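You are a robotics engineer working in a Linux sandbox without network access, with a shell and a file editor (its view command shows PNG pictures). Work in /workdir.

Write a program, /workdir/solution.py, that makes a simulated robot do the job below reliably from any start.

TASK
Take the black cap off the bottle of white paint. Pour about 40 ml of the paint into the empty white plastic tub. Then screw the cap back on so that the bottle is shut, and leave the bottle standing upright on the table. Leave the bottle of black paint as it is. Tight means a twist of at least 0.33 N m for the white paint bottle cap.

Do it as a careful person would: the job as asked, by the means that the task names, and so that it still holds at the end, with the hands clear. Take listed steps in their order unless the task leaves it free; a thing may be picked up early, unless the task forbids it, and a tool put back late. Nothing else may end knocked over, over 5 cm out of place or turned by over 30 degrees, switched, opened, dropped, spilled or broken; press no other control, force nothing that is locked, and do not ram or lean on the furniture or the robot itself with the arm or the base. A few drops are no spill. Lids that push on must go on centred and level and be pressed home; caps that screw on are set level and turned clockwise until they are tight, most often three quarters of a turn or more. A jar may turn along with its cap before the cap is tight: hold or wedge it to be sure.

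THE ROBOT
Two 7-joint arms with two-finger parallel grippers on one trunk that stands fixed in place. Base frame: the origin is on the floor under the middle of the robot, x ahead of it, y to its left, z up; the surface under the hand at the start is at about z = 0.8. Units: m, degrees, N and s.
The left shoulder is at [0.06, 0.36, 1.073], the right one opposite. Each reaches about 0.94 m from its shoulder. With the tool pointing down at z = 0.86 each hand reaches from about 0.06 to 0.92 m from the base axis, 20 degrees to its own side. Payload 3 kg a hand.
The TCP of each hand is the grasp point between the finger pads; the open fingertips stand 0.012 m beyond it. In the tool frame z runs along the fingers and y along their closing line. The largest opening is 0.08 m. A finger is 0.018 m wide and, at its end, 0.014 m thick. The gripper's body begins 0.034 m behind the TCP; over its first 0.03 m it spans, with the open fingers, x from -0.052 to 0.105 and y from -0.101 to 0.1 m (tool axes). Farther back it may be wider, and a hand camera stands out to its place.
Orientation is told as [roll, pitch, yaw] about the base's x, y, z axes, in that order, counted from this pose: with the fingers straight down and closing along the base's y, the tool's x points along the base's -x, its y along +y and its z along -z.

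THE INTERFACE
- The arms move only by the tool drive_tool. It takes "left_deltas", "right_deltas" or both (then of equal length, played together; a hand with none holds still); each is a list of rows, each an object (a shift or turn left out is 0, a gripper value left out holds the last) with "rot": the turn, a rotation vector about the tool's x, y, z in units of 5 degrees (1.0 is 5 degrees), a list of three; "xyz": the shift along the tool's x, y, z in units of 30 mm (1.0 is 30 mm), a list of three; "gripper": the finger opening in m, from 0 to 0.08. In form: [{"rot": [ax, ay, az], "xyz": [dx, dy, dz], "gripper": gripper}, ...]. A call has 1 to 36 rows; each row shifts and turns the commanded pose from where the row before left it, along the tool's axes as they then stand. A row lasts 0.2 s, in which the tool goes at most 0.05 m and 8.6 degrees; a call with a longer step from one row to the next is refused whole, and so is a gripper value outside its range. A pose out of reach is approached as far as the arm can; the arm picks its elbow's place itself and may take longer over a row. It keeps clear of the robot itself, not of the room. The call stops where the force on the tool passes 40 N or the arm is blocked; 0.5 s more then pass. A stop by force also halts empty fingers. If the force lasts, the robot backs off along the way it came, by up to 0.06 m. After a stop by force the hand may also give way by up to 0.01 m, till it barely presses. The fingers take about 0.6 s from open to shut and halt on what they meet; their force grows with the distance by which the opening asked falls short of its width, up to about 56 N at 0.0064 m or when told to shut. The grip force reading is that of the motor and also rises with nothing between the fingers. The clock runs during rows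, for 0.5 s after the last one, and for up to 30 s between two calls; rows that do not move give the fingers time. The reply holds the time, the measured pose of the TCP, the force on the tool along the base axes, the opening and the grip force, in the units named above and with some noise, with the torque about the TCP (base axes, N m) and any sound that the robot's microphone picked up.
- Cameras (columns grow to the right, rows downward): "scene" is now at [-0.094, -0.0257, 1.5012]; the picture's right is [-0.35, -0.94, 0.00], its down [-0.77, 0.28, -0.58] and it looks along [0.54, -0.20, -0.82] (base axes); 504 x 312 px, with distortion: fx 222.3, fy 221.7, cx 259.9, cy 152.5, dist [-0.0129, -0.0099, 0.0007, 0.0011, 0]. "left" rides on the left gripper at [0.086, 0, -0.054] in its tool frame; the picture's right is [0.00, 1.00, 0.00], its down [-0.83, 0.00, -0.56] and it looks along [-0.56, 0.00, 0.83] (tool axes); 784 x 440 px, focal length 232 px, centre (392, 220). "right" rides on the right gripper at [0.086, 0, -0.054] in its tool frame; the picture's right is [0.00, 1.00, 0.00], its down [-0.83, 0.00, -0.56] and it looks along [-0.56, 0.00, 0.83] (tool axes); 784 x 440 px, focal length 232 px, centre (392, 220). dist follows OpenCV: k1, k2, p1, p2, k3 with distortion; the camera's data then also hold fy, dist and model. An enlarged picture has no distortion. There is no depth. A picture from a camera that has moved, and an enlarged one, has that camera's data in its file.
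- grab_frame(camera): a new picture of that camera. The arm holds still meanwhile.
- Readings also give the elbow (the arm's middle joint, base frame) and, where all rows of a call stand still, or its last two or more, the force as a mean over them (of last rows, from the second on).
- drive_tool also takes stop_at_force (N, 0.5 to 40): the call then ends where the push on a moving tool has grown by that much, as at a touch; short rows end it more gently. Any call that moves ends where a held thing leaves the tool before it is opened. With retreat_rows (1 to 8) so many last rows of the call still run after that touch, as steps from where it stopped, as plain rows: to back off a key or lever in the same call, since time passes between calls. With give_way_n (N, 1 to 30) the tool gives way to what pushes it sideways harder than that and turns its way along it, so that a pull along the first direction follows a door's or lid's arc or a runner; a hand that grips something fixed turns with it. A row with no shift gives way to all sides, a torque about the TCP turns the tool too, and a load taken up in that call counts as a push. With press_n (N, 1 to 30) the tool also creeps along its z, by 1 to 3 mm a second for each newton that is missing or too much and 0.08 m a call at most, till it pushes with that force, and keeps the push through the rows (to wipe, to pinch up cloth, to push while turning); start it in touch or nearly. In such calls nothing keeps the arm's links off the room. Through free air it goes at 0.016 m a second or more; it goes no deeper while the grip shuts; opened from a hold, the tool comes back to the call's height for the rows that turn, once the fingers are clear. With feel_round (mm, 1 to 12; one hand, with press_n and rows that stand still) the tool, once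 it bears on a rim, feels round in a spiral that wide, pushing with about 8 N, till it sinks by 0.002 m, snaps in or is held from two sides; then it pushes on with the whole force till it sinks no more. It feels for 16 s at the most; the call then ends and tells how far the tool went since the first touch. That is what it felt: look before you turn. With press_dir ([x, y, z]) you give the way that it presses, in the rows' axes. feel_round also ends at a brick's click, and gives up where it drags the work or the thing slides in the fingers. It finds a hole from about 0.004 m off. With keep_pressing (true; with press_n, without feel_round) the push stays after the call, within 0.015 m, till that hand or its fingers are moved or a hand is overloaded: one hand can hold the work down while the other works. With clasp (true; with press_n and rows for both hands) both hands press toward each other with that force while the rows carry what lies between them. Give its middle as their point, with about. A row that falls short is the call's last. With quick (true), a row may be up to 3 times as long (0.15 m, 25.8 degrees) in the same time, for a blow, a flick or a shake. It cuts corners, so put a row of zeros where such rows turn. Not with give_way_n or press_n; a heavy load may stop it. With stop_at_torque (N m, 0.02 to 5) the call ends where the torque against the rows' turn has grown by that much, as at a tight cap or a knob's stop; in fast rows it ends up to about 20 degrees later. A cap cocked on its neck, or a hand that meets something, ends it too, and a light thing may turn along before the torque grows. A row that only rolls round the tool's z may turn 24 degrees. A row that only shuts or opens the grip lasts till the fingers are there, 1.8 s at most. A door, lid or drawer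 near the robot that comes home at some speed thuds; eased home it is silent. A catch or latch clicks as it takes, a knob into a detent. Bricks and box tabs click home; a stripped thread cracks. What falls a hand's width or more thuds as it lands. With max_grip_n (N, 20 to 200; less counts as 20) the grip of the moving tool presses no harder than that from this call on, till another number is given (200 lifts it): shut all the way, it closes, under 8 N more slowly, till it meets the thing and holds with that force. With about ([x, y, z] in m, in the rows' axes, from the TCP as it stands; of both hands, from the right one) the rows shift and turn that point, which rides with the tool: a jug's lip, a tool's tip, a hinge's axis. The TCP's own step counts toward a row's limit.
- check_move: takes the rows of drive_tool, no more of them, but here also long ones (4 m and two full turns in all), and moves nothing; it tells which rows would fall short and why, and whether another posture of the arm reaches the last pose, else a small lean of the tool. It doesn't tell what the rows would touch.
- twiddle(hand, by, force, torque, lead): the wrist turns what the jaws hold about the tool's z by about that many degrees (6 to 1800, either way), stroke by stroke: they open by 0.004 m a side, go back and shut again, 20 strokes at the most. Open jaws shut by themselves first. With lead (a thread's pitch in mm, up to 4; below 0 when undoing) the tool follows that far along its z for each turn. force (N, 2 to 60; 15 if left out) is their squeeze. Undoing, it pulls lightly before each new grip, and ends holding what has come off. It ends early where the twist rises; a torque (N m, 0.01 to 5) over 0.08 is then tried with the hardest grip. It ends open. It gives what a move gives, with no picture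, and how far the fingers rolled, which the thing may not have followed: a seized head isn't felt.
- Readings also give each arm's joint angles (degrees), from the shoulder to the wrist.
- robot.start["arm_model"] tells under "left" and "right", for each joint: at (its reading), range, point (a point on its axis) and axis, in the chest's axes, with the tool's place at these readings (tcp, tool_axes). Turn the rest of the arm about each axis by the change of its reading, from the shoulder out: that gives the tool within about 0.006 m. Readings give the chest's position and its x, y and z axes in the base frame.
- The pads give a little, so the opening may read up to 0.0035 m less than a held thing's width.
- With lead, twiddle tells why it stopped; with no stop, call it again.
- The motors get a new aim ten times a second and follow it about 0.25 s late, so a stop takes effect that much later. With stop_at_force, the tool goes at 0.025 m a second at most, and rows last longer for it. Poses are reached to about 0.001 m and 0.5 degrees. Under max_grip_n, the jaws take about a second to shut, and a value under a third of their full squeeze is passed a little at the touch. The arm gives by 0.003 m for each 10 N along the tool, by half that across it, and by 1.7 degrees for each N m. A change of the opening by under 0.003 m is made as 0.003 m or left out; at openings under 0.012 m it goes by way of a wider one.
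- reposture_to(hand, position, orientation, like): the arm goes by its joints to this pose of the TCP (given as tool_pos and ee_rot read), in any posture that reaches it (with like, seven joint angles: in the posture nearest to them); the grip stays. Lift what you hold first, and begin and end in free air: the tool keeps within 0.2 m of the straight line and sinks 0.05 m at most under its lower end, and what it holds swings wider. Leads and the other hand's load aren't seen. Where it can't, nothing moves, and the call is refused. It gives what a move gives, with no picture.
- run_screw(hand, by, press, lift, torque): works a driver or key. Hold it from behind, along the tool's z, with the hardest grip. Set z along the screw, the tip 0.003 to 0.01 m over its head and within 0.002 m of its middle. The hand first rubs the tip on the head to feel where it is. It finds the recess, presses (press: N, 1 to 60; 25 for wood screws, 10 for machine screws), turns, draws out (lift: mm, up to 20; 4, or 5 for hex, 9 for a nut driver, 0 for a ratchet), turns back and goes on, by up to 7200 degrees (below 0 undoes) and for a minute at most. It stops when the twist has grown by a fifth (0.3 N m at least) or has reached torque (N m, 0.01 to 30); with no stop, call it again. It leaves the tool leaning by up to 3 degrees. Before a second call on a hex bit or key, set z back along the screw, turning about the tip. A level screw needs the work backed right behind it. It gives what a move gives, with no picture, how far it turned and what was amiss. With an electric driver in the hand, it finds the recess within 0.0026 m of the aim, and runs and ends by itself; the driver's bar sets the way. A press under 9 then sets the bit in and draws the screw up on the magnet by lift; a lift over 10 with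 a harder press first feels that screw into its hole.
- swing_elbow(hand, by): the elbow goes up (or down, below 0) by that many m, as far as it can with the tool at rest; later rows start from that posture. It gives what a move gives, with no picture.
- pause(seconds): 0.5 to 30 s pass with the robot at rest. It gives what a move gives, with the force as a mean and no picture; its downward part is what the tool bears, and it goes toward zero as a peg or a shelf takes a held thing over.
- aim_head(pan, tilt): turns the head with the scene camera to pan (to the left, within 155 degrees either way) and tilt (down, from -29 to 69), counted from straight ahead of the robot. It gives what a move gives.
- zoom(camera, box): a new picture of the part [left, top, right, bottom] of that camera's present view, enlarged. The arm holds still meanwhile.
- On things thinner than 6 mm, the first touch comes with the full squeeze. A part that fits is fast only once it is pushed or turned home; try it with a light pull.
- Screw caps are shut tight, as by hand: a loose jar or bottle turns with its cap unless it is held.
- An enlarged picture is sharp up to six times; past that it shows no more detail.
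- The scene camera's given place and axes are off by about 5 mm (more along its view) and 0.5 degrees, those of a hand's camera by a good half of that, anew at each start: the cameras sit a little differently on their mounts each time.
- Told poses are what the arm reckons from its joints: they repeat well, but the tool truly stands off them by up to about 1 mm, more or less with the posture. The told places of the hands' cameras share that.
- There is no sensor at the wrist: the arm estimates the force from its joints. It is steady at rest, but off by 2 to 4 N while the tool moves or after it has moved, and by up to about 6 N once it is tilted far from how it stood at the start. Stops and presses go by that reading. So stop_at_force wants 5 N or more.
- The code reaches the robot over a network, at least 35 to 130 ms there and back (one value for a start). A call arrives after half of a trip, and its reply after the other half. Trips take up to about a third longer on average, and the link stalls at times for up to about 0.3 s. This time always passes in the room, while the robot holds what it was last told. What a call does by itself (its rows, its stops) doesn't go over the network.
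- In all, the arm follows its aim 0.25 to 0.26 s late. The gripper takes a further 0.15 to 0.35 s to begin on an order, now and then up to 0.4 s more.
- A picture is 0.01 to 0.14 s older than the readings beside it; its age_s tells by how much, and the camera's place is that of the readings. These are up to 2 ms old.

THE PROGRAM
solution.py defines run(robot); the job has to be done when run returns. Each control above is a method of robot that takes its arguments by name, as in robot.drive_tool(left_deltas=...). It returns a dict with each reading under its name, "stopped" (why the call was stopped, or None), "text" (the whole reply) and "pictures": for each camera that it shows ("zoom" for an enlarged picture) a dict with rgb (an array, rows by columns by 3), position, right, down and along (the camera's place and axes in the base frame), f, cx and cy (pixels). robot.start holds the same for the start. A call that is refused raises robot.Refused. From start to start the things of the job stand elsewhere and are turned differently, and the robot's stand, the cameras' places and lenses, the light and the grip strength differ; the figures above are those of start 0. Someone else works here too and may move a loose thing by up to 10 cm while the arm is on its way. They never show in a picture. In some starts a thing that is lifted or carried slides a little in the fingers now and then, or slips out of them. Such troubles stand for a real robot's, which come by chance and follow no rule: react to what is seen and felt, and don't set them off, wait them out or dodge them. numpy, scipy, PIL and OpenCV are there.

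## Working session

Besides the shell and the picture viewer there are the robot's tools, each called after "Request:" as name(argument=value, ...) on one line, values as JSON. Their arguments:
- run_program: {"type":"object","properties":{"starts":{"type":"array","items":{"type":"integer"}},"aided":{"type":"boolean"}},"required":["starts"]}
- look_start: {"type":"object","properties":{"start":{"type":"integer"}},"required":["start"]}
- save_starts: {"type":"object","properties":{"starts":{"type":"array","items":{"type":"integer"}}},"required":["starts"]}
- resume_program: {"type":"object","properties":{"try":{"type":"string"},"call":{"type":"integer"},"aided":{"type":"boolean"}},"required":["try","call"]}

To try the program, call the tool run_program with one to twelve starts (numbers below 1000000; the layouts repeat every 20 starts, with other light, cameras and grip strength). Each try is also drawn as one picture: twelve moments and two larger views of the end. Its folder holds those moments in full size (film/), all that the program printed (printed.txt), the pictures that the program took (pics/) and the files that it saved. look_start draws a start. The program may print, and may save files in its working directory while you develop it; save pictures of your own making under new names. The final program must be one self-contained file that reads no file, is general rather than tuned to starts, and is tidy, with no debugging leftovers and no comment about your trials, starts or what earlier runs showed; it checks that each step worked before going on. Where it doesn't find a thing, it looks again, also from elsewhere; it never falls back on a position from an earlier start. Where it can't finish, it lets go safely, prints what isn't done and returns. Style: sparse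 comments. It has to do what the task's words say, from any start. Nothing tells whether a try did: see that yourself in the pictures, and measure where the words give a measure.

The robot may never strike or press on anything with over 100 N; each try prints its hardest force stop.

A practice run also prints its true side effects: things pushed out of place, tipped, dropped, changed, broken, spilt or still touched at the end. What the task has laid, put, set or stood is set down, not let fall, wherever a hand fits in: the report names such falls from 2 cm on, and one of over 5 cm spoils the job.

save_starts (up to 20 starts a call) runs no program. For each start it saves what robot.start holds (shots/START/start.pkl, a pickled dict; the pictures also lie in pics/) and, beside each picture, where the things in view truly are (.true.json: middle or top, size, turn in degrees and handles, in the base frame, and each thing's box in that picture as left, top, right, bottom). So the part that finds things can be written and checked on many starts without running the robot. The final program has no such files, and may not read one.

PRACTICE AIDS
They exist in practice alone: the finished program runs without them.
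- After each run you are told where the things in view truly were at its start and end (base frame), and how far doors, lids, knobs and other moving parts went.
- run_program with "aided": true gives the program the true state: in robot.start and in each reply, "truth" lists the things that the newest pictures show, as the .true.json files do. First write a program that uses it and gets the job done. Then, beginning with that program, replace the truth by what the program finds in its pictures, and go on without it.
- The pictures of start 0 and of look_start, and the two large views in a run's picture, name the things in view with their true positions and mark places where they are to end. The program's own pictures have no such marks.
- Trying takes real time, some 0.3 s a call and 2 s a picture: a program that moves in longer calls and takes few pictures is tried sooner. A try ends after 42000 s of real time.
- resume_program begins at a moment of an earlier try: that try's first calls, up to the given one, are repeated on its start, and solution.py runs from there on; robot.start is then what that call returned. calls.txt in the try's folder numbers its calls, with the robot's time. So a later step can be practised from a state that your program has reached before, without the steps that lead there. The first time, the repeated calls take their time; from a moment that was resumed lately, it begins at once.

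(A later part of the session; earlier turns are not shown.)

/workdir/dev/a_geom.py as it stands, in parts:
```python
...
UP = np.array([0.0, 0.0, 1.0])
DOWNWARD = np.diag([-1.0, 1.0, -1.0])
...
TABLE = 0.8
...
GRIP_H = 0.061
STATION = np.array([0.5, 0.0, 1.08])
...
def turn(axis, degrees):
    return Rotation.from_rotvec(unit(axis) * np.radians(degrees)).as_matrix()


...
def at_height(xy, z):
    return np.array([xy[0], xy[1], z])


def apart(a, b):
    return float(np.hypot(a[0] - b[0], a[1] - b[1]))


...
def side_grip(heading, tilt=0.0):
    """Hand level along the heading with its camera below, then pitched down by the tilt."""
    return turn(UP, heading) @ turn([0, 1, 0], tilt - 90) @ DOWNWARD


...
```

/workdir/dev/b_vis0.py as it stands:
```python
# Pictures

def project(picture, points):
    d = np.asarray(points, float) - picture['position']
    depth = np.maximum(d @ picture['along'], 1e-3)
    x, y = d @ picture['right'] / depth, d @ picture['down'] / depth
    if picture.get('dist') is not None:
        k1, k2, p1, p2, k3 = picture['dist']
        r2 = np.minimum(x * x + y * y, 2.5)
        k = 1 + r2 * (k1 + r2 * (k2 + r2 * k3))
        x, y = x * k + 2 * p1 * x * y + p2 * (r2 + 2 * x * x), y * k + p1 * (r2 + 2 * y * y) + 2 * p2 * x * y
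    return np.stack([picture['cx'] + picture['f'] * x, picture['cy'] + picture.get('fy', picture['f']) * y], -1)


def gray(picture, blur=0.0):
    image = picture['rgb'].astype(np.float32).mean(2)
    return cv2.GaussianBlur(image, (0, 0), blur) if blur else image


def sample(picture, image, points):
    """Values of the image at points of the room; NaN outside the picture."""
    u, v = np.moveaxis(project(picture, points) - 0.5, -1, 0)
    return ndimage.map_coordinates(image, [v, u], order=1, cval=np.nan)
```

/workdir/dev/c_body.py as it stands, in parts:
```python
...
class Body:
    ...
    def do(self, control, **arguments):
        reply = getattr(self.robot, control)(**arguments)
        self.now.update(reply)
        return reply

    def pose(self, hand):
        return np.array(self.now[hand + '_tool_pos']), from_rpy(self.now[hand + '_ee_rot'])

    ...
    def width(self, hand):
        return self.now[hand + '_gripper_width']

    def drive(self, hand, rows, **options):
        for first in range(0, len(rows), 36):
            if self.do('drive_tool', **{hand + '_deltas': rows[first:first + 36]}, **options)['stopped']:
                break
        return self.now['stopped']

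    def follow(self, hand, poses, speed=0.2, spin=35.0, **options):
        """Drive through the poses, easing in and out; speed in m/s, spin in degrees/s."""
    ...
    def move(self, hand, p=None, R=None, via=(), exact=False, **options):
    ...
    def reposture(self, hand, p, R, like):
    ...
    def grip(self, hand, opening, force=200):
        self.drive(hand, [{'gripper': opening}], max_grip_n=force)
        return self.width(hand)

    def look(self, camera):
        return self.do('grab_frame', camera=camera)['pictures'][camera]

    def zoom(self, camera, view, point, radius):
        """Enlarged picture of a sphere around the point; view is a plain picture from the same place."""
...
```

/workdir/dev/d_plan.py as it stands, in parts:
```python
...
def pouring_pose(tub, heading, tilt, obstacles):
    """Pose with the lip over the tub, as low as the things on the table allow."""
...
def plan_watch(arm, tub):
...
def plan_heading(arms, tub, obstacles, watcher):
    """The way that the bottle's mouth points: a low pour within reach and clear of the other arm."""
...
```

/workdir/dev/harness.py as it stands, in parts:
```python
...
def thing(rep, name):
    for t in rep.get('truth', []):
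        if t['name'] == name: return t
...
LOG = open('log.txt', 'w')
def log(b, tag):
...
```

```bash
cd /workdir; cat dev/c_body.py dev/d_plan.py dev/harness.py dev/tools.py
```

```text
# Moving and looking

class Body:
    def __init__(self, robot):
        self.robot = robot
        self.now = dict(robot.start)
        self.arms = {hand: Arm(robot.start, hand) for hand in ('left', 'right')}

    def do(self, control, **arguments):
        reply = getattr(self.robot, control)(**arguments)
        self.now.update(reply)
        return reply

    def pose(self, hand):
        return np.array(self.now[hand + '_tool_pos']), from_rpy(self.now[hand + '_ee_rot'])

    def joints(self, hand):
        return np.array(self.now[hand + '_joint angles'])

    def width(self, hand):
        return self.now[hand + '_gripper_width']

    def drive(self, hand, rows, **options):
        for first in range(0, len(rows), 36):
            if self.do('drive_tool', **{hand + '_deltas': rows[first:first + 36]}, **options)['stopped']:
                break
        return self.now['stopped']

    def follow(self, hand, poses, speed=0.2, spin=35.0, **options):
        """Drive through the poses, easing in and out; speed in m/s, spin in degrees/s."""
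        knots = [self.pose(hand)] + list(poses)
        twists = [rotvec(a[1].T @ b[1]) for a, b in zip(knots, knots[1:])]
        lasts = [max(np.linalg.norm(b[0] - a[0]) / speed, np.degrees(np.linalg.norm(w)) / spin, 1e-6)
                 for a, b, w in zip(knots, knots[1:], twists)]
        ends = np.cumsum(lasts)
        count = int(np.ceil(ends[-1] / 0.2))
        shares = np.ones(count) if count < 2 else np.r_[0.3, 0.7, np.ones(count - 2), 0.7, 0.3]
        rows, (p, R) = [], knots[0]
        for t in np.cumsum(shares) / shares.sum() * ends[-1]:
            k = min(int(np.searchsorted(ends, t)), len(lasts) - 1)
            part = 1 - (ends[k] - t) / lasts[k]
            next_p = knots[k][0] + part * (knots[k + 1][0] - knots[k][0])
            next_R = knots[k][1] @ Rotation.from_rotvec(part * twists[k]).as_matrix()
            rows.append({'xyz': (R.T @ (next_p - p) / 0.03).tolist(),
                         'rot': (np.degrees(rotvec(R.T @ next_R)) / 5).tolist()})
            p, R = next_p, next_R
        return self.drive(hand, rows, **options)

    def off_by(self, hand, p, R):
        here, turned = self.pose(hand)
        return np.linalg.norm(here - p), np.degrees(np.linalg.norm(rotvec(turned.T @ R)))

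    def move(self, hand, p=None, R=None, via=(), exact=False, **options):
        here, turned = self.pose(hand)
        p, R = here if p is None else np.asarray(p, float), turned if R is None else R
        via = [(np.asarray(point, float), R) for point in via]
        limit = (0.0006, 0.3) if exact else (0.004, 2.0)
        for _ in range(3):
            stopped = self.follow(hand, via + [(p, R)], **options)
            shift, twist = self.off_by(hand, p, R)
            if stopped or (shift < limit[0] and twist < limit[1]):
                break
            via = []
        if shift > 0.006 or twist > 3:
            raise GiveUp(f'the {hand} hand did not get where it should ({stopped})')

    def reposture(self, hand, p, R, like):
        q = self.arms[hand].solve(p, R, like)
        try:
            self.do('reposture_to', hand=hand, position=np.asarray(p).tolist(), orientation=to_rpy(R),
                    like=np.asarray(like if q is None else q, float).tolist())
        except self.robot.Refused:
            pass
        shift, twist = self.off_by(hand, p, R)
        if shift > 0.004 or twist > 2:
            self.move(hand, p, R)

    def grip(self, hand, opening, force=200):
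        self.drive(hand, [{'gripper': opening}], max_grip_n=force)
        return self.width(hand)

    def look(self, camera):
        return self.do('grab_frame', camera=camera)['pictures'][camera]

    def zoom(self, camera, view, point, radius):
        """Enlarged picture of a sphere around the point; view is a plain picture from the same place."""
        height, width = view['rgb'].shape[:2]
        around = np.array([view['right'], -view['right'], view['down'], -view['down']])
        ray = unit(point - view['position'])
        around = unit(around - np.outer(around @ ray, ray))
        pixels = project(view, point + radius * around)
        middle = (pixels.min(0) + pixels.max(0)) / 2
        half = np.maximum(np.ptp(pixels, axis=0) / 2, height / 12)
        low = np.clip(middle - half, 0, [width - 30, height - 30])
        high = np.clip(middle + half, low + 30, [width, height])
        box = [int(v) for v in np.r_[low, high]]
        return self.do('zoom', camera=camera, box=box)['pictures']['zoom']


# Planning the pour

RIGHT_SIDEWAYS = [16, 3, 6, 136, 107, 76, -141]
LIP_IN_TOOL = np.array([GRIP_H - MOUTH_H, 0.0, NECK_R])


def held_ml(tilt):
    """What the open bottle keeps at this tilt from upright."""
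    h = np.arange(0.0015, MOUTH_H, 0.001)
    r = np.interp(h, [0.112, 0.120, 0.128, 0.137], [0.025, 0.0235, 0.019, 0.0118])
    cut = np.clip((r[-1] - (MOUTH_H - h) / np.tan(np.radians(tilt))) / r, -1, 1)
    return float(np.sum(r * r * (np.arccos(cut) - cut * np.sqrt(1 - cut * cut))) * 1e3)


def pouring_hull():
    """Points on the bottle and on the hand that holds it, in tool axes."""
    ring = bearing(np.arange(0, 360, 30))[:, [2, 0, 1]]
    bottle = [[GRIP_H - h, 0, 0] + r * ring
              for h, r in [(h, BOTTLE_R) for h in np.arange(0, 0.121, 0.02)] + [(0.14, 0.017), (MOUTH_H, NECK_R)]]
    palm = [[x, y, z] for x in (-0.035, 0, 0.035) for y in np.linspace(-0.1, 0.1, 9) for z in (-0.034, -0.1)]
    camera = [[x, y, z] for x in (-0.052, 0.07, 0.105) for y in (-0.025, 0, 0.025) for z in (-0.034, -0.09)]
    fingers = [[x, y, 0.012] for x in (-0.01, 0.01) for y in (-0.045, 0.045)]
    wrist = [[0, 0, z] + 0.065 * bearing(np.arange(0, 360, 30)) for z in (-0.14, -0.2, -0.26)]
    return np.vstack(bottle + [palm, camera, fingers] + wrist)


def pouring_pose(tub, heading, tilt, obstacles):
    """Pose with the lip over the tub, as low as the things on the table allow."""
    R = side_grip(heading, tilt)
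    lip = at_height(tub, 0.0) - 0.012 * bearing(heading)
    hull = lip + (pouring_hull() - LIP_IN_TOOL) @ R.T
    lift = TABLE + TUB_H + 0.018 - hull[:, 2].min()
    for place in obstacles:
        near = np.linalg.norm(hull[:, :2] - place[:2], axis=1) < BOTTLE_R + 0.03
        if near.any():
            lift = max(lift, TABLE + CAP_MID + CAP_H / 2 + 0.018 - hull[near, 2].min())
    return lip + lift * UP - R @ LIP_IN_TOOL, R


def watching_pose(tub, azimuth, roll, back):
    """Pose whose camera sees the far edge of the tub's floor, rolled about the line of sight."""
    camera = at_height(tub, TABLE + 0.32 + 1.8 * back) - (0.135 + back) * bearing(azimuth)
    sight = unit(at_height(tub, TABLE + TUB_H) - camera)
    lean = np.degrees(np.arccos(-sight[2])) - 15
    R = turn(sight, -roll) @ side_grip(azimuth, 90 - lean)
    return camera - R @ CAMERA_IN_TOOL, R


def plan_watch(arm, tub):
    shoulder = arm.points[0]
    azimuth = np.degrees(np.arctan2(tub[1] - shoulder[1], tub[0] - shoulder[0]))
    for back in (0.0, 0.03, 0.06, 0.1, 0.15):
        for roll in (75, 100, -130):
            p, R = watching_pose(tub, azimuth, roll, back)
            q = arm.solve(p, R, [30, 15, 0, 105, np.sign(roll) * 35, 35, roll / 2], margin=10)
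            if q is not None and q[3] > 30:
                return p, R, q
    raise GiveUp('the tub is out of reach')


def plan_heading(arms, tub, obstacles, watcher):
    """The way that the bottle's mouth points: a low pour within reach and clear of the other arm."""
    other, best = arms['left'].spheres(watcher), None
    for heading in (90, 75, 105, 60, 120, 45, 30):
        q, cost = RIGHT_SIDEWAYS, abs(heading - 85) * 2e-4
        for tilt in (35, 60, 80, 95):
            p, R = pouring_pose(tub, heading, tilt, obstacles)
            q = arms['right'].solve(p, R, q, margin=8)
            if q is None:
                break
            cost += 2 * max(0.0, 0.05 - gap_between(arms['right'].spheres(q), other))
            cost += p[2] if tilt == 80 else 0.0
        else:
            if best is None or cost < best[0]:
                best = cost, heading
    if best is None:
        raise GiveUp('no way to pour into the tub')
    return best[1]



MODEL = {'arm_model': {'left': {'at': [13.09, 9.82, 4.82, 95.08, -0.83, 75.16, 18.05], 'range': [[-164.0, 164.0], [-99.0, 99.0], [-164.0, 164.0], [6.0, 174.0], [-164.0, 164.0], [-33.0, 179.0], [-209.0, 119.0]], 'point': [[0.06, 0.36, 0.0], [0.06, 0.36, 0.0], [0.1125, 0.3478, 0.3114], [0.1898, 0.3227, 0.2974], [0.5632, 0.2023, 0.2786], [0.5632, 0.2023, 0.2786], [0.6468, 0.175, 0.1715]], 'axis': [[0.0, 0.0, -1.0], [0.2264, 0.974, 0.0], [-0.1661, 0.0386, -0.9854], [0.3063, 0.9518, -0.0143], [-0.9189, 0.2995, 0.2565], [0.3098, 0.9508, -0.0003], [0.0005, 0.0002, 1.0]], 'slides': [False, False, False, False, False, False, False], 'tcp': [0.6468, 0.175, 0.0715], 'tool_axes': [[-1.0, 0.0, 0.0005], [0.0001, 1.0, -0.0002], [-0.0005, -0.0002, -1.0]]}, 'right': {'at': [12.02, -19.08, 9.34, 119.7, 3.05, 79.22, 20.27], 'range': [[-164.0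, 164.0], [-99.0, 99.0], [-164.0, 164.0], [6.0, 174.0], [-164.0, 164.0], [-33.0, 179.0], [-209.0, 119.0]], 'point': [[0.06, -0.36, 0.0], [0.06, -0.36, 0.0], [-0.041, -0.3815, 0.2986], [0.0314, -0.3524, 0.3253], [0.3982, -0.2122, 0.3339], [0.3982, -0.2122, 0.3339], [0.4807, -0.1818, 0.2268]], 'axis': [[0.0, 0.0, 1.0], [-0.2082, 0.9781, 0.0], [-0.3197, -0.068, 0.9451], [-0.3555, 0.9332, -0.0531], [0.9213, 0.3403, -0.1881], [-0.3466, 0.938, -0.0008], [-0.0007, -0.0011, -1.0]], 'slides': [False, False, False, False, False, False, False], 'tcp': [0.4806, -0.1819, 0.1268], 'tool_axes': [[-1.0, -0.0001, 0.0007], [-0.0001, 1.0, -0.0011], [-0.0007, -0.0011, -1.0]]}}, 'chest axes': [[1.0, -0.0002, 0.0], [0.0002, 1.0, 0.0], [0.0, 0.0, 1.0]], 'chest position': [-0.0001, 0.0001, 1.0731]}
def thing(rep, name):
    for t in rep.get('truth', []):
        if t['name'] == name: return t
def resumed(robot):
    if 'arm_model' not in robot.start:
        robot.start.update(robot.pause(seconds=0.5)); robot.start.update(MODEL)
LOG = open('log.txt', 'w')
def log(b, tag):
    r = b.now; out = []
    for n, h in (('white paint bottle', 'right'), ('white paint bottle', 'left'), ('white paint bottle cap', 'left')):
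        t = thing(r, n)
        if t and b.width(h) < 0.06 and not (n[-1]=='e' and h=='left' and b.width('right')<0.06):
            p, R = b.pose(h); out.append('%s/%s %s t%s y%d' % (n[-3:], h[0], np.round(R.T@(t['centre']-p)*1000).astype(int), t['tilt'], t['yaw']))
    out.append('dp %s' % np.round((b.pose('left')[0]-b.pose('right')[0])*1000, 1))
    LOG.write(' '.join(map(str, [tag, r['time_s'], 'w', b.width('left'), b.width('right'), 'g', r['left_grasp_force'], r['right_grasp_force'], *out, 'F', r['left_contact_force'], 'Tz', r['left_torque'][2], (r['stopped'] or '')[:70], [l for l in r['text'].split('\n') if 'sound' in l or 'heard' in l] or '']))+'\n'); LOG.flush()
import json, glob, pickle, os, sys
import numpy as np, cv2
def load(png):
    d = json.load(open(png[:-4]+'.json'))
    p = {k: (np.array(v, float) if isinstance(v, list) else v) for k, v in d.items()}
    p['rgb'] = cv2.imread(png)[:, :, ::-1].copy()
    return p
def gain(im, g=None):
    g = g or 235/np.percentile(im, 98)
    return np.clip(im.astype(float)*g, 0, 255).astype(np.uint8)
def sheet(ims, cols, path='/tmp/a.png'):
    h = max(i.shape[0] for i in ims); w = max(i.shape[1] for i in ims)
    M = np.zeros((h*((len(ims)+cols-1)//cols), w*cols, 3), np.uint8)
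    for k, i in enumerate(ims):
        if i.ndim == 2: i = np.dstack([i]*3)
        M[(k//cols)*h:(k//cols)*h+i.shape[0], (k%cols)*w:(k%cols)*w+i.shape[1]] = i
    cv2.imwrite(path, M[:, :, ::-1])
np.set_printoptions(precision=4, suppress=True, linewidth=170)
```

```bash
cd /workdir; cat dev/e5.py; echo ------; cat dev/e6.py; echo -----; cat dev/e7.py
```

```text
def thing(rep, name):
    for t in rep['truth']:
        if t['name'] == name: return t
def run(robot):
    b = Body(robot)
    def log(tag):
        r = b.now; out = []
        for n, h in (('white paint bottle', 'right'), ('white paint bottle', 'left'), ('white paint bottle cap', 'left')):
            t = thing(r, n)
            if t and b.width(h) < 0.06 and not (n[-1]=='e' and h=='left' and b.width('right')<0.06):
                p, R = b.pose(h); out.append('%s in %s %s tilt %s yaw %s' % (n[-3:], h, np.round(R.T@(t['centre']-p)*1000), t['tilt'], t['yaw']))
        print('L', tag, r['time_s'], 'w', b.width('left'), b.width('right'), *out, (r['stopped'] or '')[:60], [l for l in r['text'].split('\n') if 'sound' in l or 'heard' in l] or '')
    def where(n):
        t = thing(b.now, n); return None if t is None else np.array(t['centre'])
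    S = turn([0, 1, 0], 10) @ DOWNWARD
    b.move('right', [0.45, -0.35, 1.25], S); b.move('left', [0.45, 0.15, 1.25], S)
    b.look('right'); K = where('black paint bottle'); T = where('used mixing tub'); b.look('left'); B = where('white paint bottle')
    print('B', B, 'T', T, 'K', K)
    Rr = side_grip(90)
    b.reposture('right', np.array([0.5, -0.42, 1.15]), Rr, [0, 5, -25, 135, 65, 105, -141])
    for z in (1.06, 1.0):
        for k in range(3):
            b.move('left', at_height(B, z), DOWNWARD)
            v = b.look('left'); N = where('white paint bottle')
            if apart(N, B) < 0.004: break
            print('MOVED', B, N, z); B = N
        b.zoom('left', v, at_height(B, 0.951), 0.035)
    b.move('left', at_height(B, 0.951), DOWNWARD, exact=True)
    b.look('left'); print('B', where('white paint bottle'))
    b.grip('left', 0); log('grasp')
    b.move('left', at_height(B, 0.971)); b.look('left'); log('lift2')
    b.move('left', at_height(B, 1.17)); log('lift')
    top = STATION + (CAP_MID-GRIP_H)*UP
    b.move('left', top, DOWNWARD, exact=True); log('station')
    if b.width('left') < 0.02: return
    b.move('right', STATION-0.12*Rr[:, 2], Rr); b.look('right'); log('pre')
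    b.move('right', STATION, Rr, exact=True)
    b.grip('right', 0, 40); b.look('right'); log('held')
    r = b.do('twiddle', hand='left', by=-900, force=40, torque=1.5, lead=-3); log('undone'); print(r['fingers rolled'])
    p, R = b.pose('left')
    b.move('left', at_height(p, top[2]+0.035)); b.move('left', R=DOWNWARD)
    v = b.look('left'); b.zoom('left', v, top+0.015*UP, 0.035); log('off')
    Tn = where('used mixing tub'); T = T if Tn is None else Tn
    pw, Rw, qw = plan_watch(b.arms['left'], T)
    hd = plan_heading(b.arms, T, [K], qw); print('heading', hd, 'watch', np.round(qw))
    b.move('left', top+[0, 0.2, 0.08])
    p, R = pouring_pose(T, hd, 35, [K])
    b.move('right', at_height(p, 1.1), side_grip(hd)); log('over')
    b.move('right', p, R, speed=0.1, spin=20); log('35')
    b.move('left', pw, Rw); print('q', b.joints('left'), b.joints('right'))
    v = b.look('left'); log('watch')
    Tn = where('used mixing tub')
    if apart(Tn, T) > 0.004: print('TUB MOVED', T, Tn); return
    z0 = b.zoom('left', v, at_height(T, 0.895), 0.07)
    pts = at_height(T, 0.803) + np.array([r*bearing(a) for r in (0.005, 0.015, 0.025, 0.033) for a in range(0, 360, 20)])
    d = unit(at_height(T, 0) - at_height(v['position'], 0)); pts = pts[(pts-at_height(T, 0.803))@d > -0.005]
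    ref = None; tilt = 55; onset = None
    while tilt < 92:
        b.follow('right', [pouring_pose(T, hd, tilt, [K])], speed=0.06, spin=10)
        b.do('pause', seconds=1.5 if onset is None else 4)
        got = np.degrees(np.arccos(-b.pose('right')[1][2, 0]))
        z = b.zoom('left', v, at_height(T, 0.88), 0.062)
        g = sample(z, gray(z, 2), pts); ref = g if ref is None else ref
        frac = np.mean(g > 1.5*ref+4)
        print('P %.2f %.1f frac %.2f' % (got, held_ml(got), frac)); log('tilt')
        if onset is None and frac > 0.03: onset = got
        if onset is not None and held_ml(onset)-held_ml(got) > 40: break
        tilt += 4 if tilt < 63 else 1 if onset is None else 0.7
    b.follow('right', [pouring_pose(T, hd, t, [K]) for t in (tilt-10, tilt-25, 35)], speed=0.1, spin=20)
    b.do('pause', seconds=2); b.zoom('left', v, at_height(T, 0.88), 0.062); log('back')
    b.move('left', top+[0, 0.2, 0.08], DOWNWARD)
    b.move('right', at_height(b.pose('right')[0], 1.1), side_grip(hd), speed=0.1, spin=20)
    b.move('right', STATION, Rr, exact=True); b.look('right'); log('station')
    b.move('left', top+0.035*UP, DOWNWARD, via=[top+0.08*UP], exact=True)
    v = b.look('left'); b.zoom('left', v, top+0.015*UP, 0.035); log('above')
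    b.move('left', top+0.015*UP, turn(UP, 50)@DOWNWARD, exact=True)
    b.follow('left', [(top+0.002*UP, turn(UP, 50)@DOWNWARD)], speed=0.008, stop_at_force=6); print(b.now['left_tool_pos'], b.now['left_contact_force'])
    b.drive('left', [{}]*5, press_n=6); log('pressed'); print(b.now['left_tool_pos'], b.now['left_contact_force'])
    r = b.do('twiddle', hand='left', by=900, force=30, torque=0.6, lead=3); log('tight'); print(r['text'].split('head pan')[1], r['left_tool_pos'], r['left_torque'])
    b.move('left', top, DOWNWARD, exact=True); b.look('left')
    b.grip('left', 0); log('regrip')
    b.grip('right', 0.08); log('released')
    b.move('right', np.array([0.5, -0.42, 1.15]), via=[STATION-0.12*Rr[:, 2]])
    b.move('left', at_height(B, 0.965), via=[at_height(B, 1.17)]); log('low')
    b.follow('left', [(at_height(B, 0.945), DOWNWARD)], speed=0.01, stop_at_force=7); log('down'); print(b.now['left_tool_pos'])
    b.grip('left', 0.08)
    b.move('left', at_height(B, 1.1)); b.look('left'); 
------
def thing(rep, name):
    for t in rep['truth']:
        if t['name'] == name: return t
def run(robot):
    b = Body(robot)
    def log(tag):
        r = b.now; out = []
        for n, h in (('white paint bottle', 'right'), ('white paint bottle', 'left'), ('white paint bottle cap', 'left')):
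            t = thing(r, n)
            if t and b.width(h) < 0.06 and not (n[-1]=='e' and h=='left' and b.width('right')<0.06):
                p, R = b.pose(h); out.append('%s/%s %s t%s y%d' % (n[-3:], h[0], np.round(R.T@(t['centre']-p)*1000).astype(int), t['tilt'], t['yaw']))
        out.append('dp %s' % np.round((b.pose('left')[0]-b.pose('right')[0])*1000, 1))
        LOG.write(' '.join(map(str, [tag, r['time_s'], 'w', b.width('left'), b.width('right'), *out, 'F', r['left_contact_force'], 'Tz', r['left_torque'][2], (r['stopped'] or '')[:90], [l for l in r['text'].split('\n') if 'sound' in l or 'heard' in l] or '']))+'\n'); LOG.flush()
    LOG = open('log.txt', 'w')
    def where(n):
        t = thing(b.now, n); return None if t is None else np.array(t['centre'])
    S = turn([0, 1, 0], 10) @ DOWNWARD
    b.move('right', [0.45, -0.35, 1.25], S); b.move('left', [0.45, 0.15, 1.25], S)
    b.look('right'); K = where('black paint bottle'); T = where('used mixing tub'); b.look('left'); B = where('white paint bottle')
    Rr = side_grip(90)
    b.reposture('right', np.array([0.5, -0.42, 1.15]), Rr, [0, 5, -25, 135, 65, 105, -141])
    for z in (1.06, 1.0):
        for k in range(3):
            b.move('left', at_height(B, z), DOWNWARD)
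            v = b.look('left'); N = where('white paint bottle')
            if apart(N, B) < 0.004: break
            print('MOVED', B, N, z); B = N
        b.zoom('left', v, at_height(B, 0.951), 0.035)
    b.move('left', at_height(B, 0.951), DOWNWARD, exact=True)
    b.grip('left', 0); log('grasp')
    b.move('left', at_height(B, 0.971)); log('lift2')
    b.move('left', at_height(B, 1.17)); log('lift')
    top = STATION + (CAP_MID-GRIP_H)*UP
    b.move('left', top, DOWNWARD, exact=True); log('station')
    if b.width('left') < 0.02: return
    b.move('right', STATION-0.12*Rr[:, 2], Rr); log('pre')
    b.move('right', STATION, Rr, exact=True)
    b.grip('right', 0); log('held')
    b.grip('left', 0.05); log('open')
    def spin(deg, lead=0.0, rate=20, **kw):
        n = int(np.ceil(abs(deg)/rate))
        return b.drive('left', [{'rot': [0, 0, -deg/n/5], 'xyz': [0, 0, -deg/n/360*lead/0.03]}]*n, **kw)
    spin(-230); b.move('left', top, turn(UP, -230)@DOWNWARD, exact=True); log('wound')
    b.grip('left', 0); log('shut')
    for k in range(6):
        spin(50, 0.0035, 5 if k == 0 else 10); log('un%d' % k)
    p, R = b.pose('left'); pr, Rr2 = b.pose('right')
    st = b.follow('left', [(p+0.02*UP, R)], speed=0.015, stop_at_force=10); log('pull')
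    if st: return
    b.move('left', p+0.03*UP, R, exact=True)
    v = b.look('left'); b.zoom('left', v, top+0.02*UP, 0.04); log('off')
    b.move('left', top+[0, 0.2, 0.08]); log('away')
    pw, Rw, qw = plan_watch(b.arms['left'], T); hd = plan_heading(b.arms, T, [K], qw)
    pp, RR = pouring_pose(T, hd, 35, [K])
    b.move('right', at_height(pp, 1.1), side_grip(hd)); b.move('right', pp, RR); log('35')
    b.move('left', pw, Rw); v = b.look('left'); log('watch')
    Tn = where('used mixing tub')
    if apart(Tn, T) > 0.004: print('TUB MOVED', T, Tn)
    b.zoom('left', v, at_height(T, 0.895), 0.07)
    b.move('left', top+[0, 0.2, 0.08], R)
    b.move('right', at_height(pp, 1.1), side_grip(hd)); b.move('right', pr, Rr2, exact=True); log('station')
    b.move('left', p+0.03*UP, R, via=[top+0.08*UP], exact=True)
    v = b.look('left'); b.zoom('left', v, top+0.02*UP, 0.04); log('above')
    b.move('left', p+0.013*UP, R, exact=True)
    b.follow('left', [(p-0.004*UP, R)], speed=0.008, stop_at_force=6); log('touch')
    for k in range(6):
        st = spin(-50, 0.0035, 5, stop_at_torque=0.5, press_n=5); log('on%d' % k)
        if st: break
    b.do('pause', seconds=1); log('pause')
    b.grip('left', 0.05); log('open')
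-----
def run(robot):
    resumed(robot); b = Body(robot)
    top = STATION + (CAP_MID-GRIP_H)*UP
    log(b, 'begin')
    def spin(deg, lead=0.0, rate=20, **kw):
        n = int(np.ceil(abs(deg)/rate))
        return b.drive('left', [{'rot': [0, 0, -deg/n/5], 'xyz': [0, 0, -deg/n/360*lead/0.03]}]*n, **kw)
    b.grip('left', 0.05); log(b, 'open'); v = b.look('left'); b.zoom('left', v, top, 0.04)
    b.do('pause', seconds=3); log(b, 'wait')
    b.grip('left', 0, 25); log(b, 'reshut'); b.move('left', top, DOWNWARD, exact=True)
    b.grip('left', 0.05); log(b, 'open')
    for yaw in (0, -40):
      for dz in (0.0, 0.004):
        for f in (25, 40, 200):
            b.move('left', top+dz*UP, turn(UP, yaw)@DOWNWARD, exact=True)
            b.grip('left', 0, f); b.do('pause', seconds=1); log(b, 'shut %s %s %s' % (yaw, dz, f))
            b.grip('left', 0.05); log(b, 'open')
            if abs(b.now['left_contact_force'][1]) > 2.5 or thing(b.now, 'white paint bottle')['tilt'] > 2:
                b.grip('left', 0, 25); b.move('left', top, DOWNWARD, exact=True); b.grip('left', 0.05); log(b, 'retry')
```

```bash
cd /workdir; cat > dev/e8.py <<'EOF'
def run(robot):
    b = Body(robot)
    def where(n):
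        t = thing(b.now, n); return None if t is None else np.array(t['centre'])
    def spin(deg, lead=0.0, rate=20, **kw):
        n = int(np.ceil(abs(deg)/rate))
        return b.drive('left', [{'rot': [0, 0, -deg/n/5], 'xyz': [0, 0, -deg/n/360*lead/0.03]}]*n, **kw)
    H = 0.155
    S = turn([0, 1, 0], 10) @ DOWNWARD
    b.move('right', [0.45, -0.35, 1.25], S); b.move('left', [0.45, 0.15, 1.25], S)
    b.look('right'); K = where('black paint bottle'); T = where('used mixing tub'); b.look('left'); B = where('white paint bottle')
    Rr = side_grip(90)
    b.reposture('right', np.array([0.5, -0.42, 1.15]), Rr, [0, 5, -25, 135, 65, 105, -141])
    for z in (1.06, 1.0):
        for k in range(3):
            b.move('left', at_height(B, z), DOWNWARD)
            v = b.look('left'); N = where('white paint bottle')
            if apart(N, B) < 0.004: break
            LOG.write('MOVED %s %s %s\n' % (B, N, z)); B = N
        b.zoom('left', v, at_height(B, 0.951), 0.035)
    b.move('left', at_height(B, TABLE+H), DOWNWARD, exact=True)
    v = b.look('left'); b.zoom('left', v, at_height(B, 0.951), 0.05)
    b.grip('left', 0, 35); log(b, 'grasp')
    b.move('left', at_height(B, 0.975)); log(b, 'lift2')
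    b.move('left', at_height(B, 1.17)); log(b, 'lift')
    top = STATION + (H-GRIP_H)*UP
    b.move('left', top, DOWNWARD, exact=True); log(b, 'station')
    if b.width('left') < 0.02: return
    b.move('right', STATION-0.12*Rr[:, 2], Rr); v = b.look('right'); log(b, 'pre')
    b.move('right', STATION, Rr, exact=True)
    b.grip('right', 0, 45); log(b, 'held'); v = b.look('right'); b.zoom('right', v, top, 0.03)
    b.grip('left', 0.05); log(b, 'open'); v = b.look('left'); b.zoom('left', v, top, 0.04)
    spin(-230); b.move('left', top, turn(UP, -230)@DOWNWARD, exact=True); log(b, 'wound')
    v = b.look('left'); b.zoom('left', v, top, 0.04)
    b.grip('left', 0); log(b, 'shut')
    for k in range(6):
        spin(50, 0.0035, 5 if k == 0 else 10); log(b, 'un%d' % k)
    p, R = b.pose('left'); pr, Rr2 = b.pose('right')
    st = b.follow('left', [(p+0.02*UP, R)], speed=0.015, stop_at_force=10); log(b, 'pull')
    if st: return
    b.move('left', p+0.03*UP, R, exact=True)
    v = b.look('left'); b.zoom('left', v, top+0.02*UP, 0.04); log(b, 'off')
    v = b.look('right'); b.zoom('right', v, top+0.01*UP, 0.035)
    b.move('left', top+[0, 0.2, 0.08]); log(b, 'away')
    pw, Rw, qw = plan_watch(b.arms['left'], T); hd = plan_heading(b.arms, T, [K], qw)
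    pp, RR = pouring_pose(T, hd, 35, [K])
    b.move('right', at_height(pp, 1.1), side_grip(hd)); b.move('right', pp, RR); log(b, '35')
    b.move('left', pw, Rw); v = b.look('left'); log(b, 'watch')
    Tn = where('used mixing tub')
    if apart(Tn, T) > 0.004: LOG.write('TUB MOVED %s %s\n' % (T, Tn))
    b.zoom('left', v, at_height(T, 0.895), 0.07)
    b.move('left', top+[0, 0.2, 0.08], R)
    b.move('right', at_height(pp, 1.1), side_grip(hd)); b.move('right', pr, Rr2, exact=True); log(b, 'station')
    b.move('left', p+0.03*UP, R, via=[top+0.08*UP], exact=True)
    v = b.look('left'); b.zoom('left', v, top+0.02*UP, 0.04); log(b, 'above')
    b.move('left', p+0.013*UP, R, exact=True)
    b.follow('left', [(p-0.004*UP, R)], speed=0.008, stop_at_force=6); log(b, 'touch')
    for k in range(6):
        st = spin(-50, 0.0035, 5, stop_at_torque=0.5, press_n=5); log(b, 'on%d' % k)
        if st: break
    b.do('pause', seconds=1); log(b, 'pause')
    b.grip('left', 0.05); log(b, 'open')
    b.move('left', top, DOWNWARD, exact=True); log(b, 'back')
    b.grip('left', 0, 35); log(b, 'regrip')
    b.grip('right', 0.08); log(b, 'released')
    b.move('right', np.array([0.5, -0.42, 1.15]), via=[STATION-0.12*Rr[:, 2]])
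    b.move('left', at_height(B, 0.97), via=[at_height(B, 1.17)]); log(b, 'low')
    b.follow('left', [(at_height(B, 0.948), DOWNWARD)], speed=0.01, stop_at_force=7); log(b, 'down')
    b.grip('left', 0.08); log(b, 'open')
    b.move('left', at_height(B, 1.1)); b.look('left'); log(b, 'end')
EOF
cat dev/a_geom.py dev/b_vis0.py dev/c_body.py dev/d_plan.py dev/harness.py dev/e8.py > solution.py
```

```text
(no output)
```

Request:
run_program(starts=[3,6,7,13,1008,2009,30010,411], aided=true)

```text
start 3: the program crashed; ended at 111 s after 81 calls; force stops 0; side effects: white bottle is still touched; picture: runs/011_start3/film.png
truly, at the start (base frame, m): white paint bottle middle [0.57, 0.134, 0.878], turned 5.0 degrees; used mixing tub middle [0.541, -0.166, 0.854], turned -50.0 degrees; black paint bottle middle [0.467, -0.414, 0.878], turned -164.0 degrees; white paint bottle cap middle [0.57, 0.134, 0.951], turned 5.0 degrees; black paint bottle cap middle [0.467, -0.414, 0.951], turned -164.0 degrees; empty paper cup middle [0.74, 0.4, 0.839], turned -90.0 degrees; foam brush middle [0.775, 0.124, 0.809], turned -130.0 degrees
truly, at the end (base frame, m): white paint bottle middle [0.5, -0.001, 1.096], turned 14.0 degrees; used mixing tub middle [0.541, -0.166, 0.854], turned -50.0 degrees; black paint bottle middle [0.467, -0.414, 0.878], turned -164.0 degrees; white paint bottle cap middle [0.501, 0.0, 1.169], turned 33.0 degrees; foam brush middle [0.775, 0.124, 0.809], turned -130.0 degrees; black paint bottle cap middle [0.467, -0.414, 0.951], turned -164.0 degrees; upturned paper cup middle [0.872, 0.064, 0.839], turned 87.0 degrees
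Traceback (most recent call last):
  File "solution.py", line 404, in run
    b.move('left', top, DOWNWARD, exact=True); log(b, 'back')
    ~~~~~~^^^^^^^^^^^^^^^^^^^^^^^^^^^^^^^^^^^
  File "solution.py", line 210, in move
    raise GiveUp(f'the {hand} hand did not get where it should ({stopped})')
<run_path>.GiveUp: the left hand did not get where it should (None)

start 6: the program crashed; ended at 108 s after 81 calls; force stops 0; side effects: white bottle is still touched; picture: runs/011_start6/film.png
truly, at the start (base frame, m): white paint bottle middle [0.673, 0.252, 0.878], turned 10.0 degrees; used mixing tub middle [0.557, -0.089, 0.854], turned -28.0 degrees; black paint bottle middle [0.512, -0.294, 0.878], turned 93.0 degrees; white paint bottle cap middle [0.673, 0.252, 0.951], turned 10.0 degrees; black paint bottle cap middle [0.512, -0.294, 0.951], turned 93.0 degrees; empty paper cup middle [0.74, 0.35, 0.839], turned -90.0 degrees; empty paper cup middle [0.755, 0.45, 0.839], turned -20.0 degrees
truly, at the end (base frame, m): white paint bottle middle [0.501, 0.0, 1.094], turned 14.0 degrees; used mixing tub middle [0.557, -0.089, 0.854], turned -28.0 degrees; black paint bottle middle [0.512, -0.294, 0.878], turned 93.0 degrees; white paint bottle cap middle [0.501, -0.001, 1.168], turned 36.0 degrees; black paint bottle cap middle [0.512, -0.294, 0.951], turned 93.0 degrees; foam brush middle [0.775, 0.074, 0.809], turned -130.0 degrees; upturned paper cup middle [0.872, 0.014, 0.839], turned 87.0 degrees
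Traceback (most recent call last):
  File "solution.py", line 404, in run
    b.move('left', top, DOWNWARD, exact=True); log(b, 'back')
    ~~~~~~^^^^^^^^^^^^^^^^^^^^^^^^^^^^^^^^^^^
  File "solution.py", line 210, in move
    raise GiveUp(f'the {hand} hand did not get where it should ({stopped})')
<run_path>.GiveUp: the left hand did not get where it should (None)

start 7: the program crashed; ended at 108 s after 79 calls; force stops 0; side effects: white bottle is still touched; picture: runs/011_start7/film.png
truly, at the start (base frame, m): white paint bottle middle [0.602, 0.28, 0.878], turned 139.0 degrees; used mixing tub middle [0.689, -0.152, 0.854], turned -87.0 degrees; black paint bottle middle [0.69, -0.313, 0.878], turned -115.0 degrees; white paint bottle cap middle [0.602, 0.28, 0.951], turned 139.0 degrees; black paint bottle cap middle [0.69, -0.313, 0.951], turned -115.0 degrees; empty paper cup middle [0.74, 0.35, 0.839], turned -90.0 degrees
truly, at the end (base frame, m): white paint bottle middle [0.5, 0.0, 1.095], turned 133.0 degrees; used mixing tub middle [0.689, -0.152, 0.854], turned -87.0 degrees; black paint bottle middle [0.69, -0.313, 0.878], turned -115.0 degrees; white paint bottle cap middle [0.501, 0.0, 1.169], turned 164.0 degrees; foam brush middle [0.775, 0.074, 0.809], turned -130.0 degrees; upturned paper cup middle [0.872, 0.014, 0.839], turned 87.0 degrees
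Traceback (most recent call last):
  File "solution.py", line 404, in run
    b.move('left', top, DOWNWARD, exact=True); log(b, 'back')
    ~~~~~~^^^^^^^^^^^^^^^^^^^^^^^^^^^^^^^^^^^
  File "solution.py", line 210, in move
    raise GiveUp(f'the {hand} hand did not get where it should ({stopped})')
<run_path>.GiveUp: the left hand did not get where it should (None)

start 13: the program crashed; ended at 114 s after 80 calls; force stops 0; side effects: white bottle is still touched; picture: runs/011_start13/film.png
truly, at the start (base frame, m): white paint bottle middle [0.531, -0.051, 0.878], turned -23.0 degrees; used mixing tub middle [0.553, -0.241, 0.854], turned 167.0 degrees; black paint bottle middle [0.56, -0.36, 0.878], turned -14.0 degrees; black paint bottle cap middle [0.56, -0.36, 0.951], turned -14.0 degrees; white paint bottle cap middle [0.531, -0.051, 0.951], turned -23.0 degrees; foam brush middle [0.725, 0.074, 0.809], turned -130.0 degrees; foam brush head middle [0.785, 0.144, 0.811]; upturned paper cup middle [0.822, 0.014, 0.839], turned 87.0 degrees; empty paper cup middle [0.69, 0.35, 0.839], turned -90.0 degrees
truly, at the end (base frame, m): white paint bottle middle [0.501, 0.0, 1.095], turned -19.0 degrees; used mixing tub middle [0.553, -0.241, 0.854], turned 167.0 degrees; black paint bottle middle [0.56, -0.36, 0.878], turned -14.0 degrees; white paint bottle cap middle [0.501, 0.0, 1.168], turned 6.0 degrees; foam brush middle [0.725, 0.074, 0.809], turned -130.0 degrees; black paint bottle cap middle [0.56, -0.36, 0.951], turned -14.0 degrees; upturned paper cup middle [0.822, 0.014, 0.839], turned 87.0 degrees; foam brush head middle [0.785, 0.144, 0.811]
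Traceback (most recent call last):
  File "solution.py", line 404, in run
    b.move('left', top, DOWNWARD, exact=True); log(b, 'back')
    ~~~~~~^^^^^^^^^^^^^^^^^^^^^^^^^^^^^^^^^^^
  File "solution.py", line 210, in move
    raise GiveUp(f'the {hand} hand did not get where it should ({stopped})')
<run_path>.GiveUp: the left hand did not get where it should (None)

start 1008: the program crashed; ended at 113 s after 81 calls; force stops 0; side effects: white bottle is still touched; picture: runs/011_start1008/film.png
truly, at the start (base frame, m): white paint bottle middle [0.368, -0.131, 0.878], turned 156.0 degrees; used mixing tub middle [0.541, -0.163, 0.854], turned 112.0 degrees; black paint bottle middle [0.511, -0.489, 0.878], turned -37.0 degrees; black paint bottle cap middle [0.511, -0.489, 0.951], turned -37.0 degrees; white paint bottle cap middle [0.368, -0.131, 0.951], turned 156.0 degrees; foam brush middle [0.675, 0.024, 0.809], turned -130.0 degrees; upturned paper cup middle [0.772, -0.036, 0.839], turned 87.0 degrees
truly, at the end (base frame, m): white paint bottle middle [0.5, 0.0, 1.095], turned 160.0 degrees; used mixing tub middle [0.541, -0.163, 0.854], turned 112.0 degrees; black paint bottle middle [0.511, -0.489, 0.878], turned -37.0 degrees; white paint bottle cap middle [0.5, 0.0, 1.168], turned 157.0 degrees; foam brush middle [0.675, 0.024, 0.809], turned -130.0 degrees; upturned paper cup middle [0.772, -0.036, 0.839], turned 87.0 degrees; foam brush head middle [0.735, 0.094, 0.811]; empty paper cup middle [0.64, 0.3, 0.839], turned -90.0 degrees
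Traceback (most recent call last):
  File "solution.py", line 404, in run
    b.move('left', top, DOWNWARD, exact=True); log(b, 'back')
    ~~~~~~^^^^^^^^^^^^^^^^^^^^^^^^^^^^^^^^^^^
  File "solution.py", line 210, in move
    raise GiveUp(f'the {hand} hand did not get where it should ({stopped})')
<run_path>.GiveUp: the left hand did not get where it should (None)

start 2009: the program crashed; ended at 112 s after 82 calls; force stops 0; side effects: white bottle is still touched; picture: runs/011_start2009/film.png
truly, at the start (base frame, m): white paint bottle middle [0.452, -0.117, 0.878], turned -45.0 degrees; used mixing tub middle [0.542, -0.315, 0.854], turned -172.0 degrees; black paint bottle middle [0.562, -0.676, 0.878], turned 14.0 degrees; white paint bottle cap middle [0.452, -0.117, 0.951], turned -45.0 degrees; black paint bottle cap middle [0.562, -0.676, 0.951], turned 14.0 degrees
truly, at the end (base frame, m): white paint bottle middle [0.501, -0.001, 1.097], turned -46.0 degrees; used mixing tub middle [0.542, -0.315, 0.854], turned -172.0 degrees; black paint bottle middle [0.562, -0.676, 0.878], turned 14.0 degrees; white paint bottle cap middle [0.501, 0.0, 1.17], turned -11.0 degrees; foam brush middle [0.675, 0.024, 0.809], turned -130.0 degrees; foam brush head middle [0.735, 0.094, 0.811]; empty paper cup middle [0.64, 0.3, 0.839], turned -90.0 degrees
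Traceback (most recent call last):
  File "solution.py", line 404, in run
    b.move('left', top, DOWNWARD, exact=True); log(b, 'back')
    ~~~~~~^^^^^^^^^^^^^^^^^^^^^^^^^^^^^^^^^^^
  File "solution.py", line 210, in move
    raise GiveUp(f'the {hand} hand did not get where it should ({stopped})')
<run_path>.GiveUp: the left hand did not get where it should (None)

start 30010: the program crashed; ended at 104 s after 74 calls; force stops 0; side effects: white bottle is still touched; picture: runs/011_start30010/film.png
truly, at the start (base frame, m): white paint bottle middle [0.603, 0.169, 0.878], turned -17.0 degrees; used mixing tub middle [0.49, -0.114, 0.854], turned 101.0 degrees; black paint bottle middle [0.576, -0.228, 0.878], turned -100.0 degrees; black paint bottle cap middle [0.576, -0.228, 0.951], turned -100.0 degrees; white paint bottle cap middle [0.603, 0.169, 0.951], turned -17.0 degrees; empty paper cup middle [0.69, 0.35, 0.839], turned -90.0 degrees
truly, at the end (base frame, m): white paint bottle middle [0.502, 0.0, 1.095], turned -17.0 degrees; used mixing tub middle [0.49, -0.114, 0.854], turned 101.0 degrees; black paint bottle middle [0.576, -0.228, 0.878], turned -100.0 degrees; white paint bottle cap middle [0.501, 0.0, 1.169], turned 11.0 degrees; black paint bottle cap middle [0.576, -0.228, 0.951], turned -100.0 degrees; foam brush middle [0.725, 0.074, 0.809], turned -130.0 degrees; upturned paper cup middle [0.822, 0.014, 0.839], turned 87.0 degrees; foam brush head middle [0.785, 0.144, 0.811]
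Traceback (most recent call last):
  File "solution.py", line 404, in run
    b.move('left', top, DOWNWARD, exact=True); log(b, 'back')
    ~~~~~~^^^^^^^^^^^^^^^^^^^^^^^^^^^^^^^^^^^
  File "solution.py", line 210, in move
    raise GiveUp(f'the {hand} hand did not get where it should ({stopped})')
<run_path>.GiveUp: the left hand did not get where it should (None)

start 411: the program crashed; ended at 114 s after 82 calls; force stops 0; side effects: white bottle is still touched; picture: runs/011_start411/film.png
truly, at the start (base frame, m): white paint bottle middle [0.448, 0.015, 0.878], turned -176.0 degrees; used mixing tub middle [0.533, -0.326, 0.854], turned 40.0 degrees; black paint bottle middle [0.527, -0.546, 0.878], turned 87.0 degrees; white paint bottle cap middle [0.448, 0.015, 0.951], turned -176.0 degrees; black paint bottle cap middle [0.527, -0.546, 0.951], turned 87.0 degrees; foam brush head middle [0.735, 0.094, 0.811]; empty paper cup middle [0.64, 0.3, 0.839], turned -90.0 degrees; foam brush middle [0.675, 0.024, 0.809], turned -130.0 degrees; upturned paper cup middle [0.772, -0.036, 0.839], turned 87.0 degrees; empty paper cup middle [0.765, 0.36, 0.839], turned 50.0 degrees; empty paper cup middle [0.655, 0.4, 0.839], turned -20.0 degrees
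truly, at the end (base frame, m): white paint bottle middle [0.5, -0.001, 1.096], turned -171.0 degrees; used mixing tub middle [0.533, -0.326, 0.854], turned 40.0 degrees; black paint bottle middle [0.527, -0.546, 0.878], turned 87.0 degrees; white paint bottle cap middle [0.5, 0.0, 1.17], turned -147.0 degrees; foam brush middle [0.675, 0.024, 0.809], turned -130.0 degrees; foam brush head middle [0.735, 0.094, 0.811]; empty paper cup middle [0.64, 0.3, 0.839], turned -90.0 degrees
Traceback (most recent call last):
  File "solution.py", line 404, in run
    b.move('left', top, DOWNWARD, exact=True); log(b, 'back')
    ~~~~~~^^^^^^^^^^^^^^^^^^^^^^^^^^^^^^^^^^^
  File "solution.py", line 210, in move
    raise GiveUp(f'the {hand} hand did not get where it should ({stopped})')
<run_path>.GiveUp: the left hand did not get where it should (None)
```

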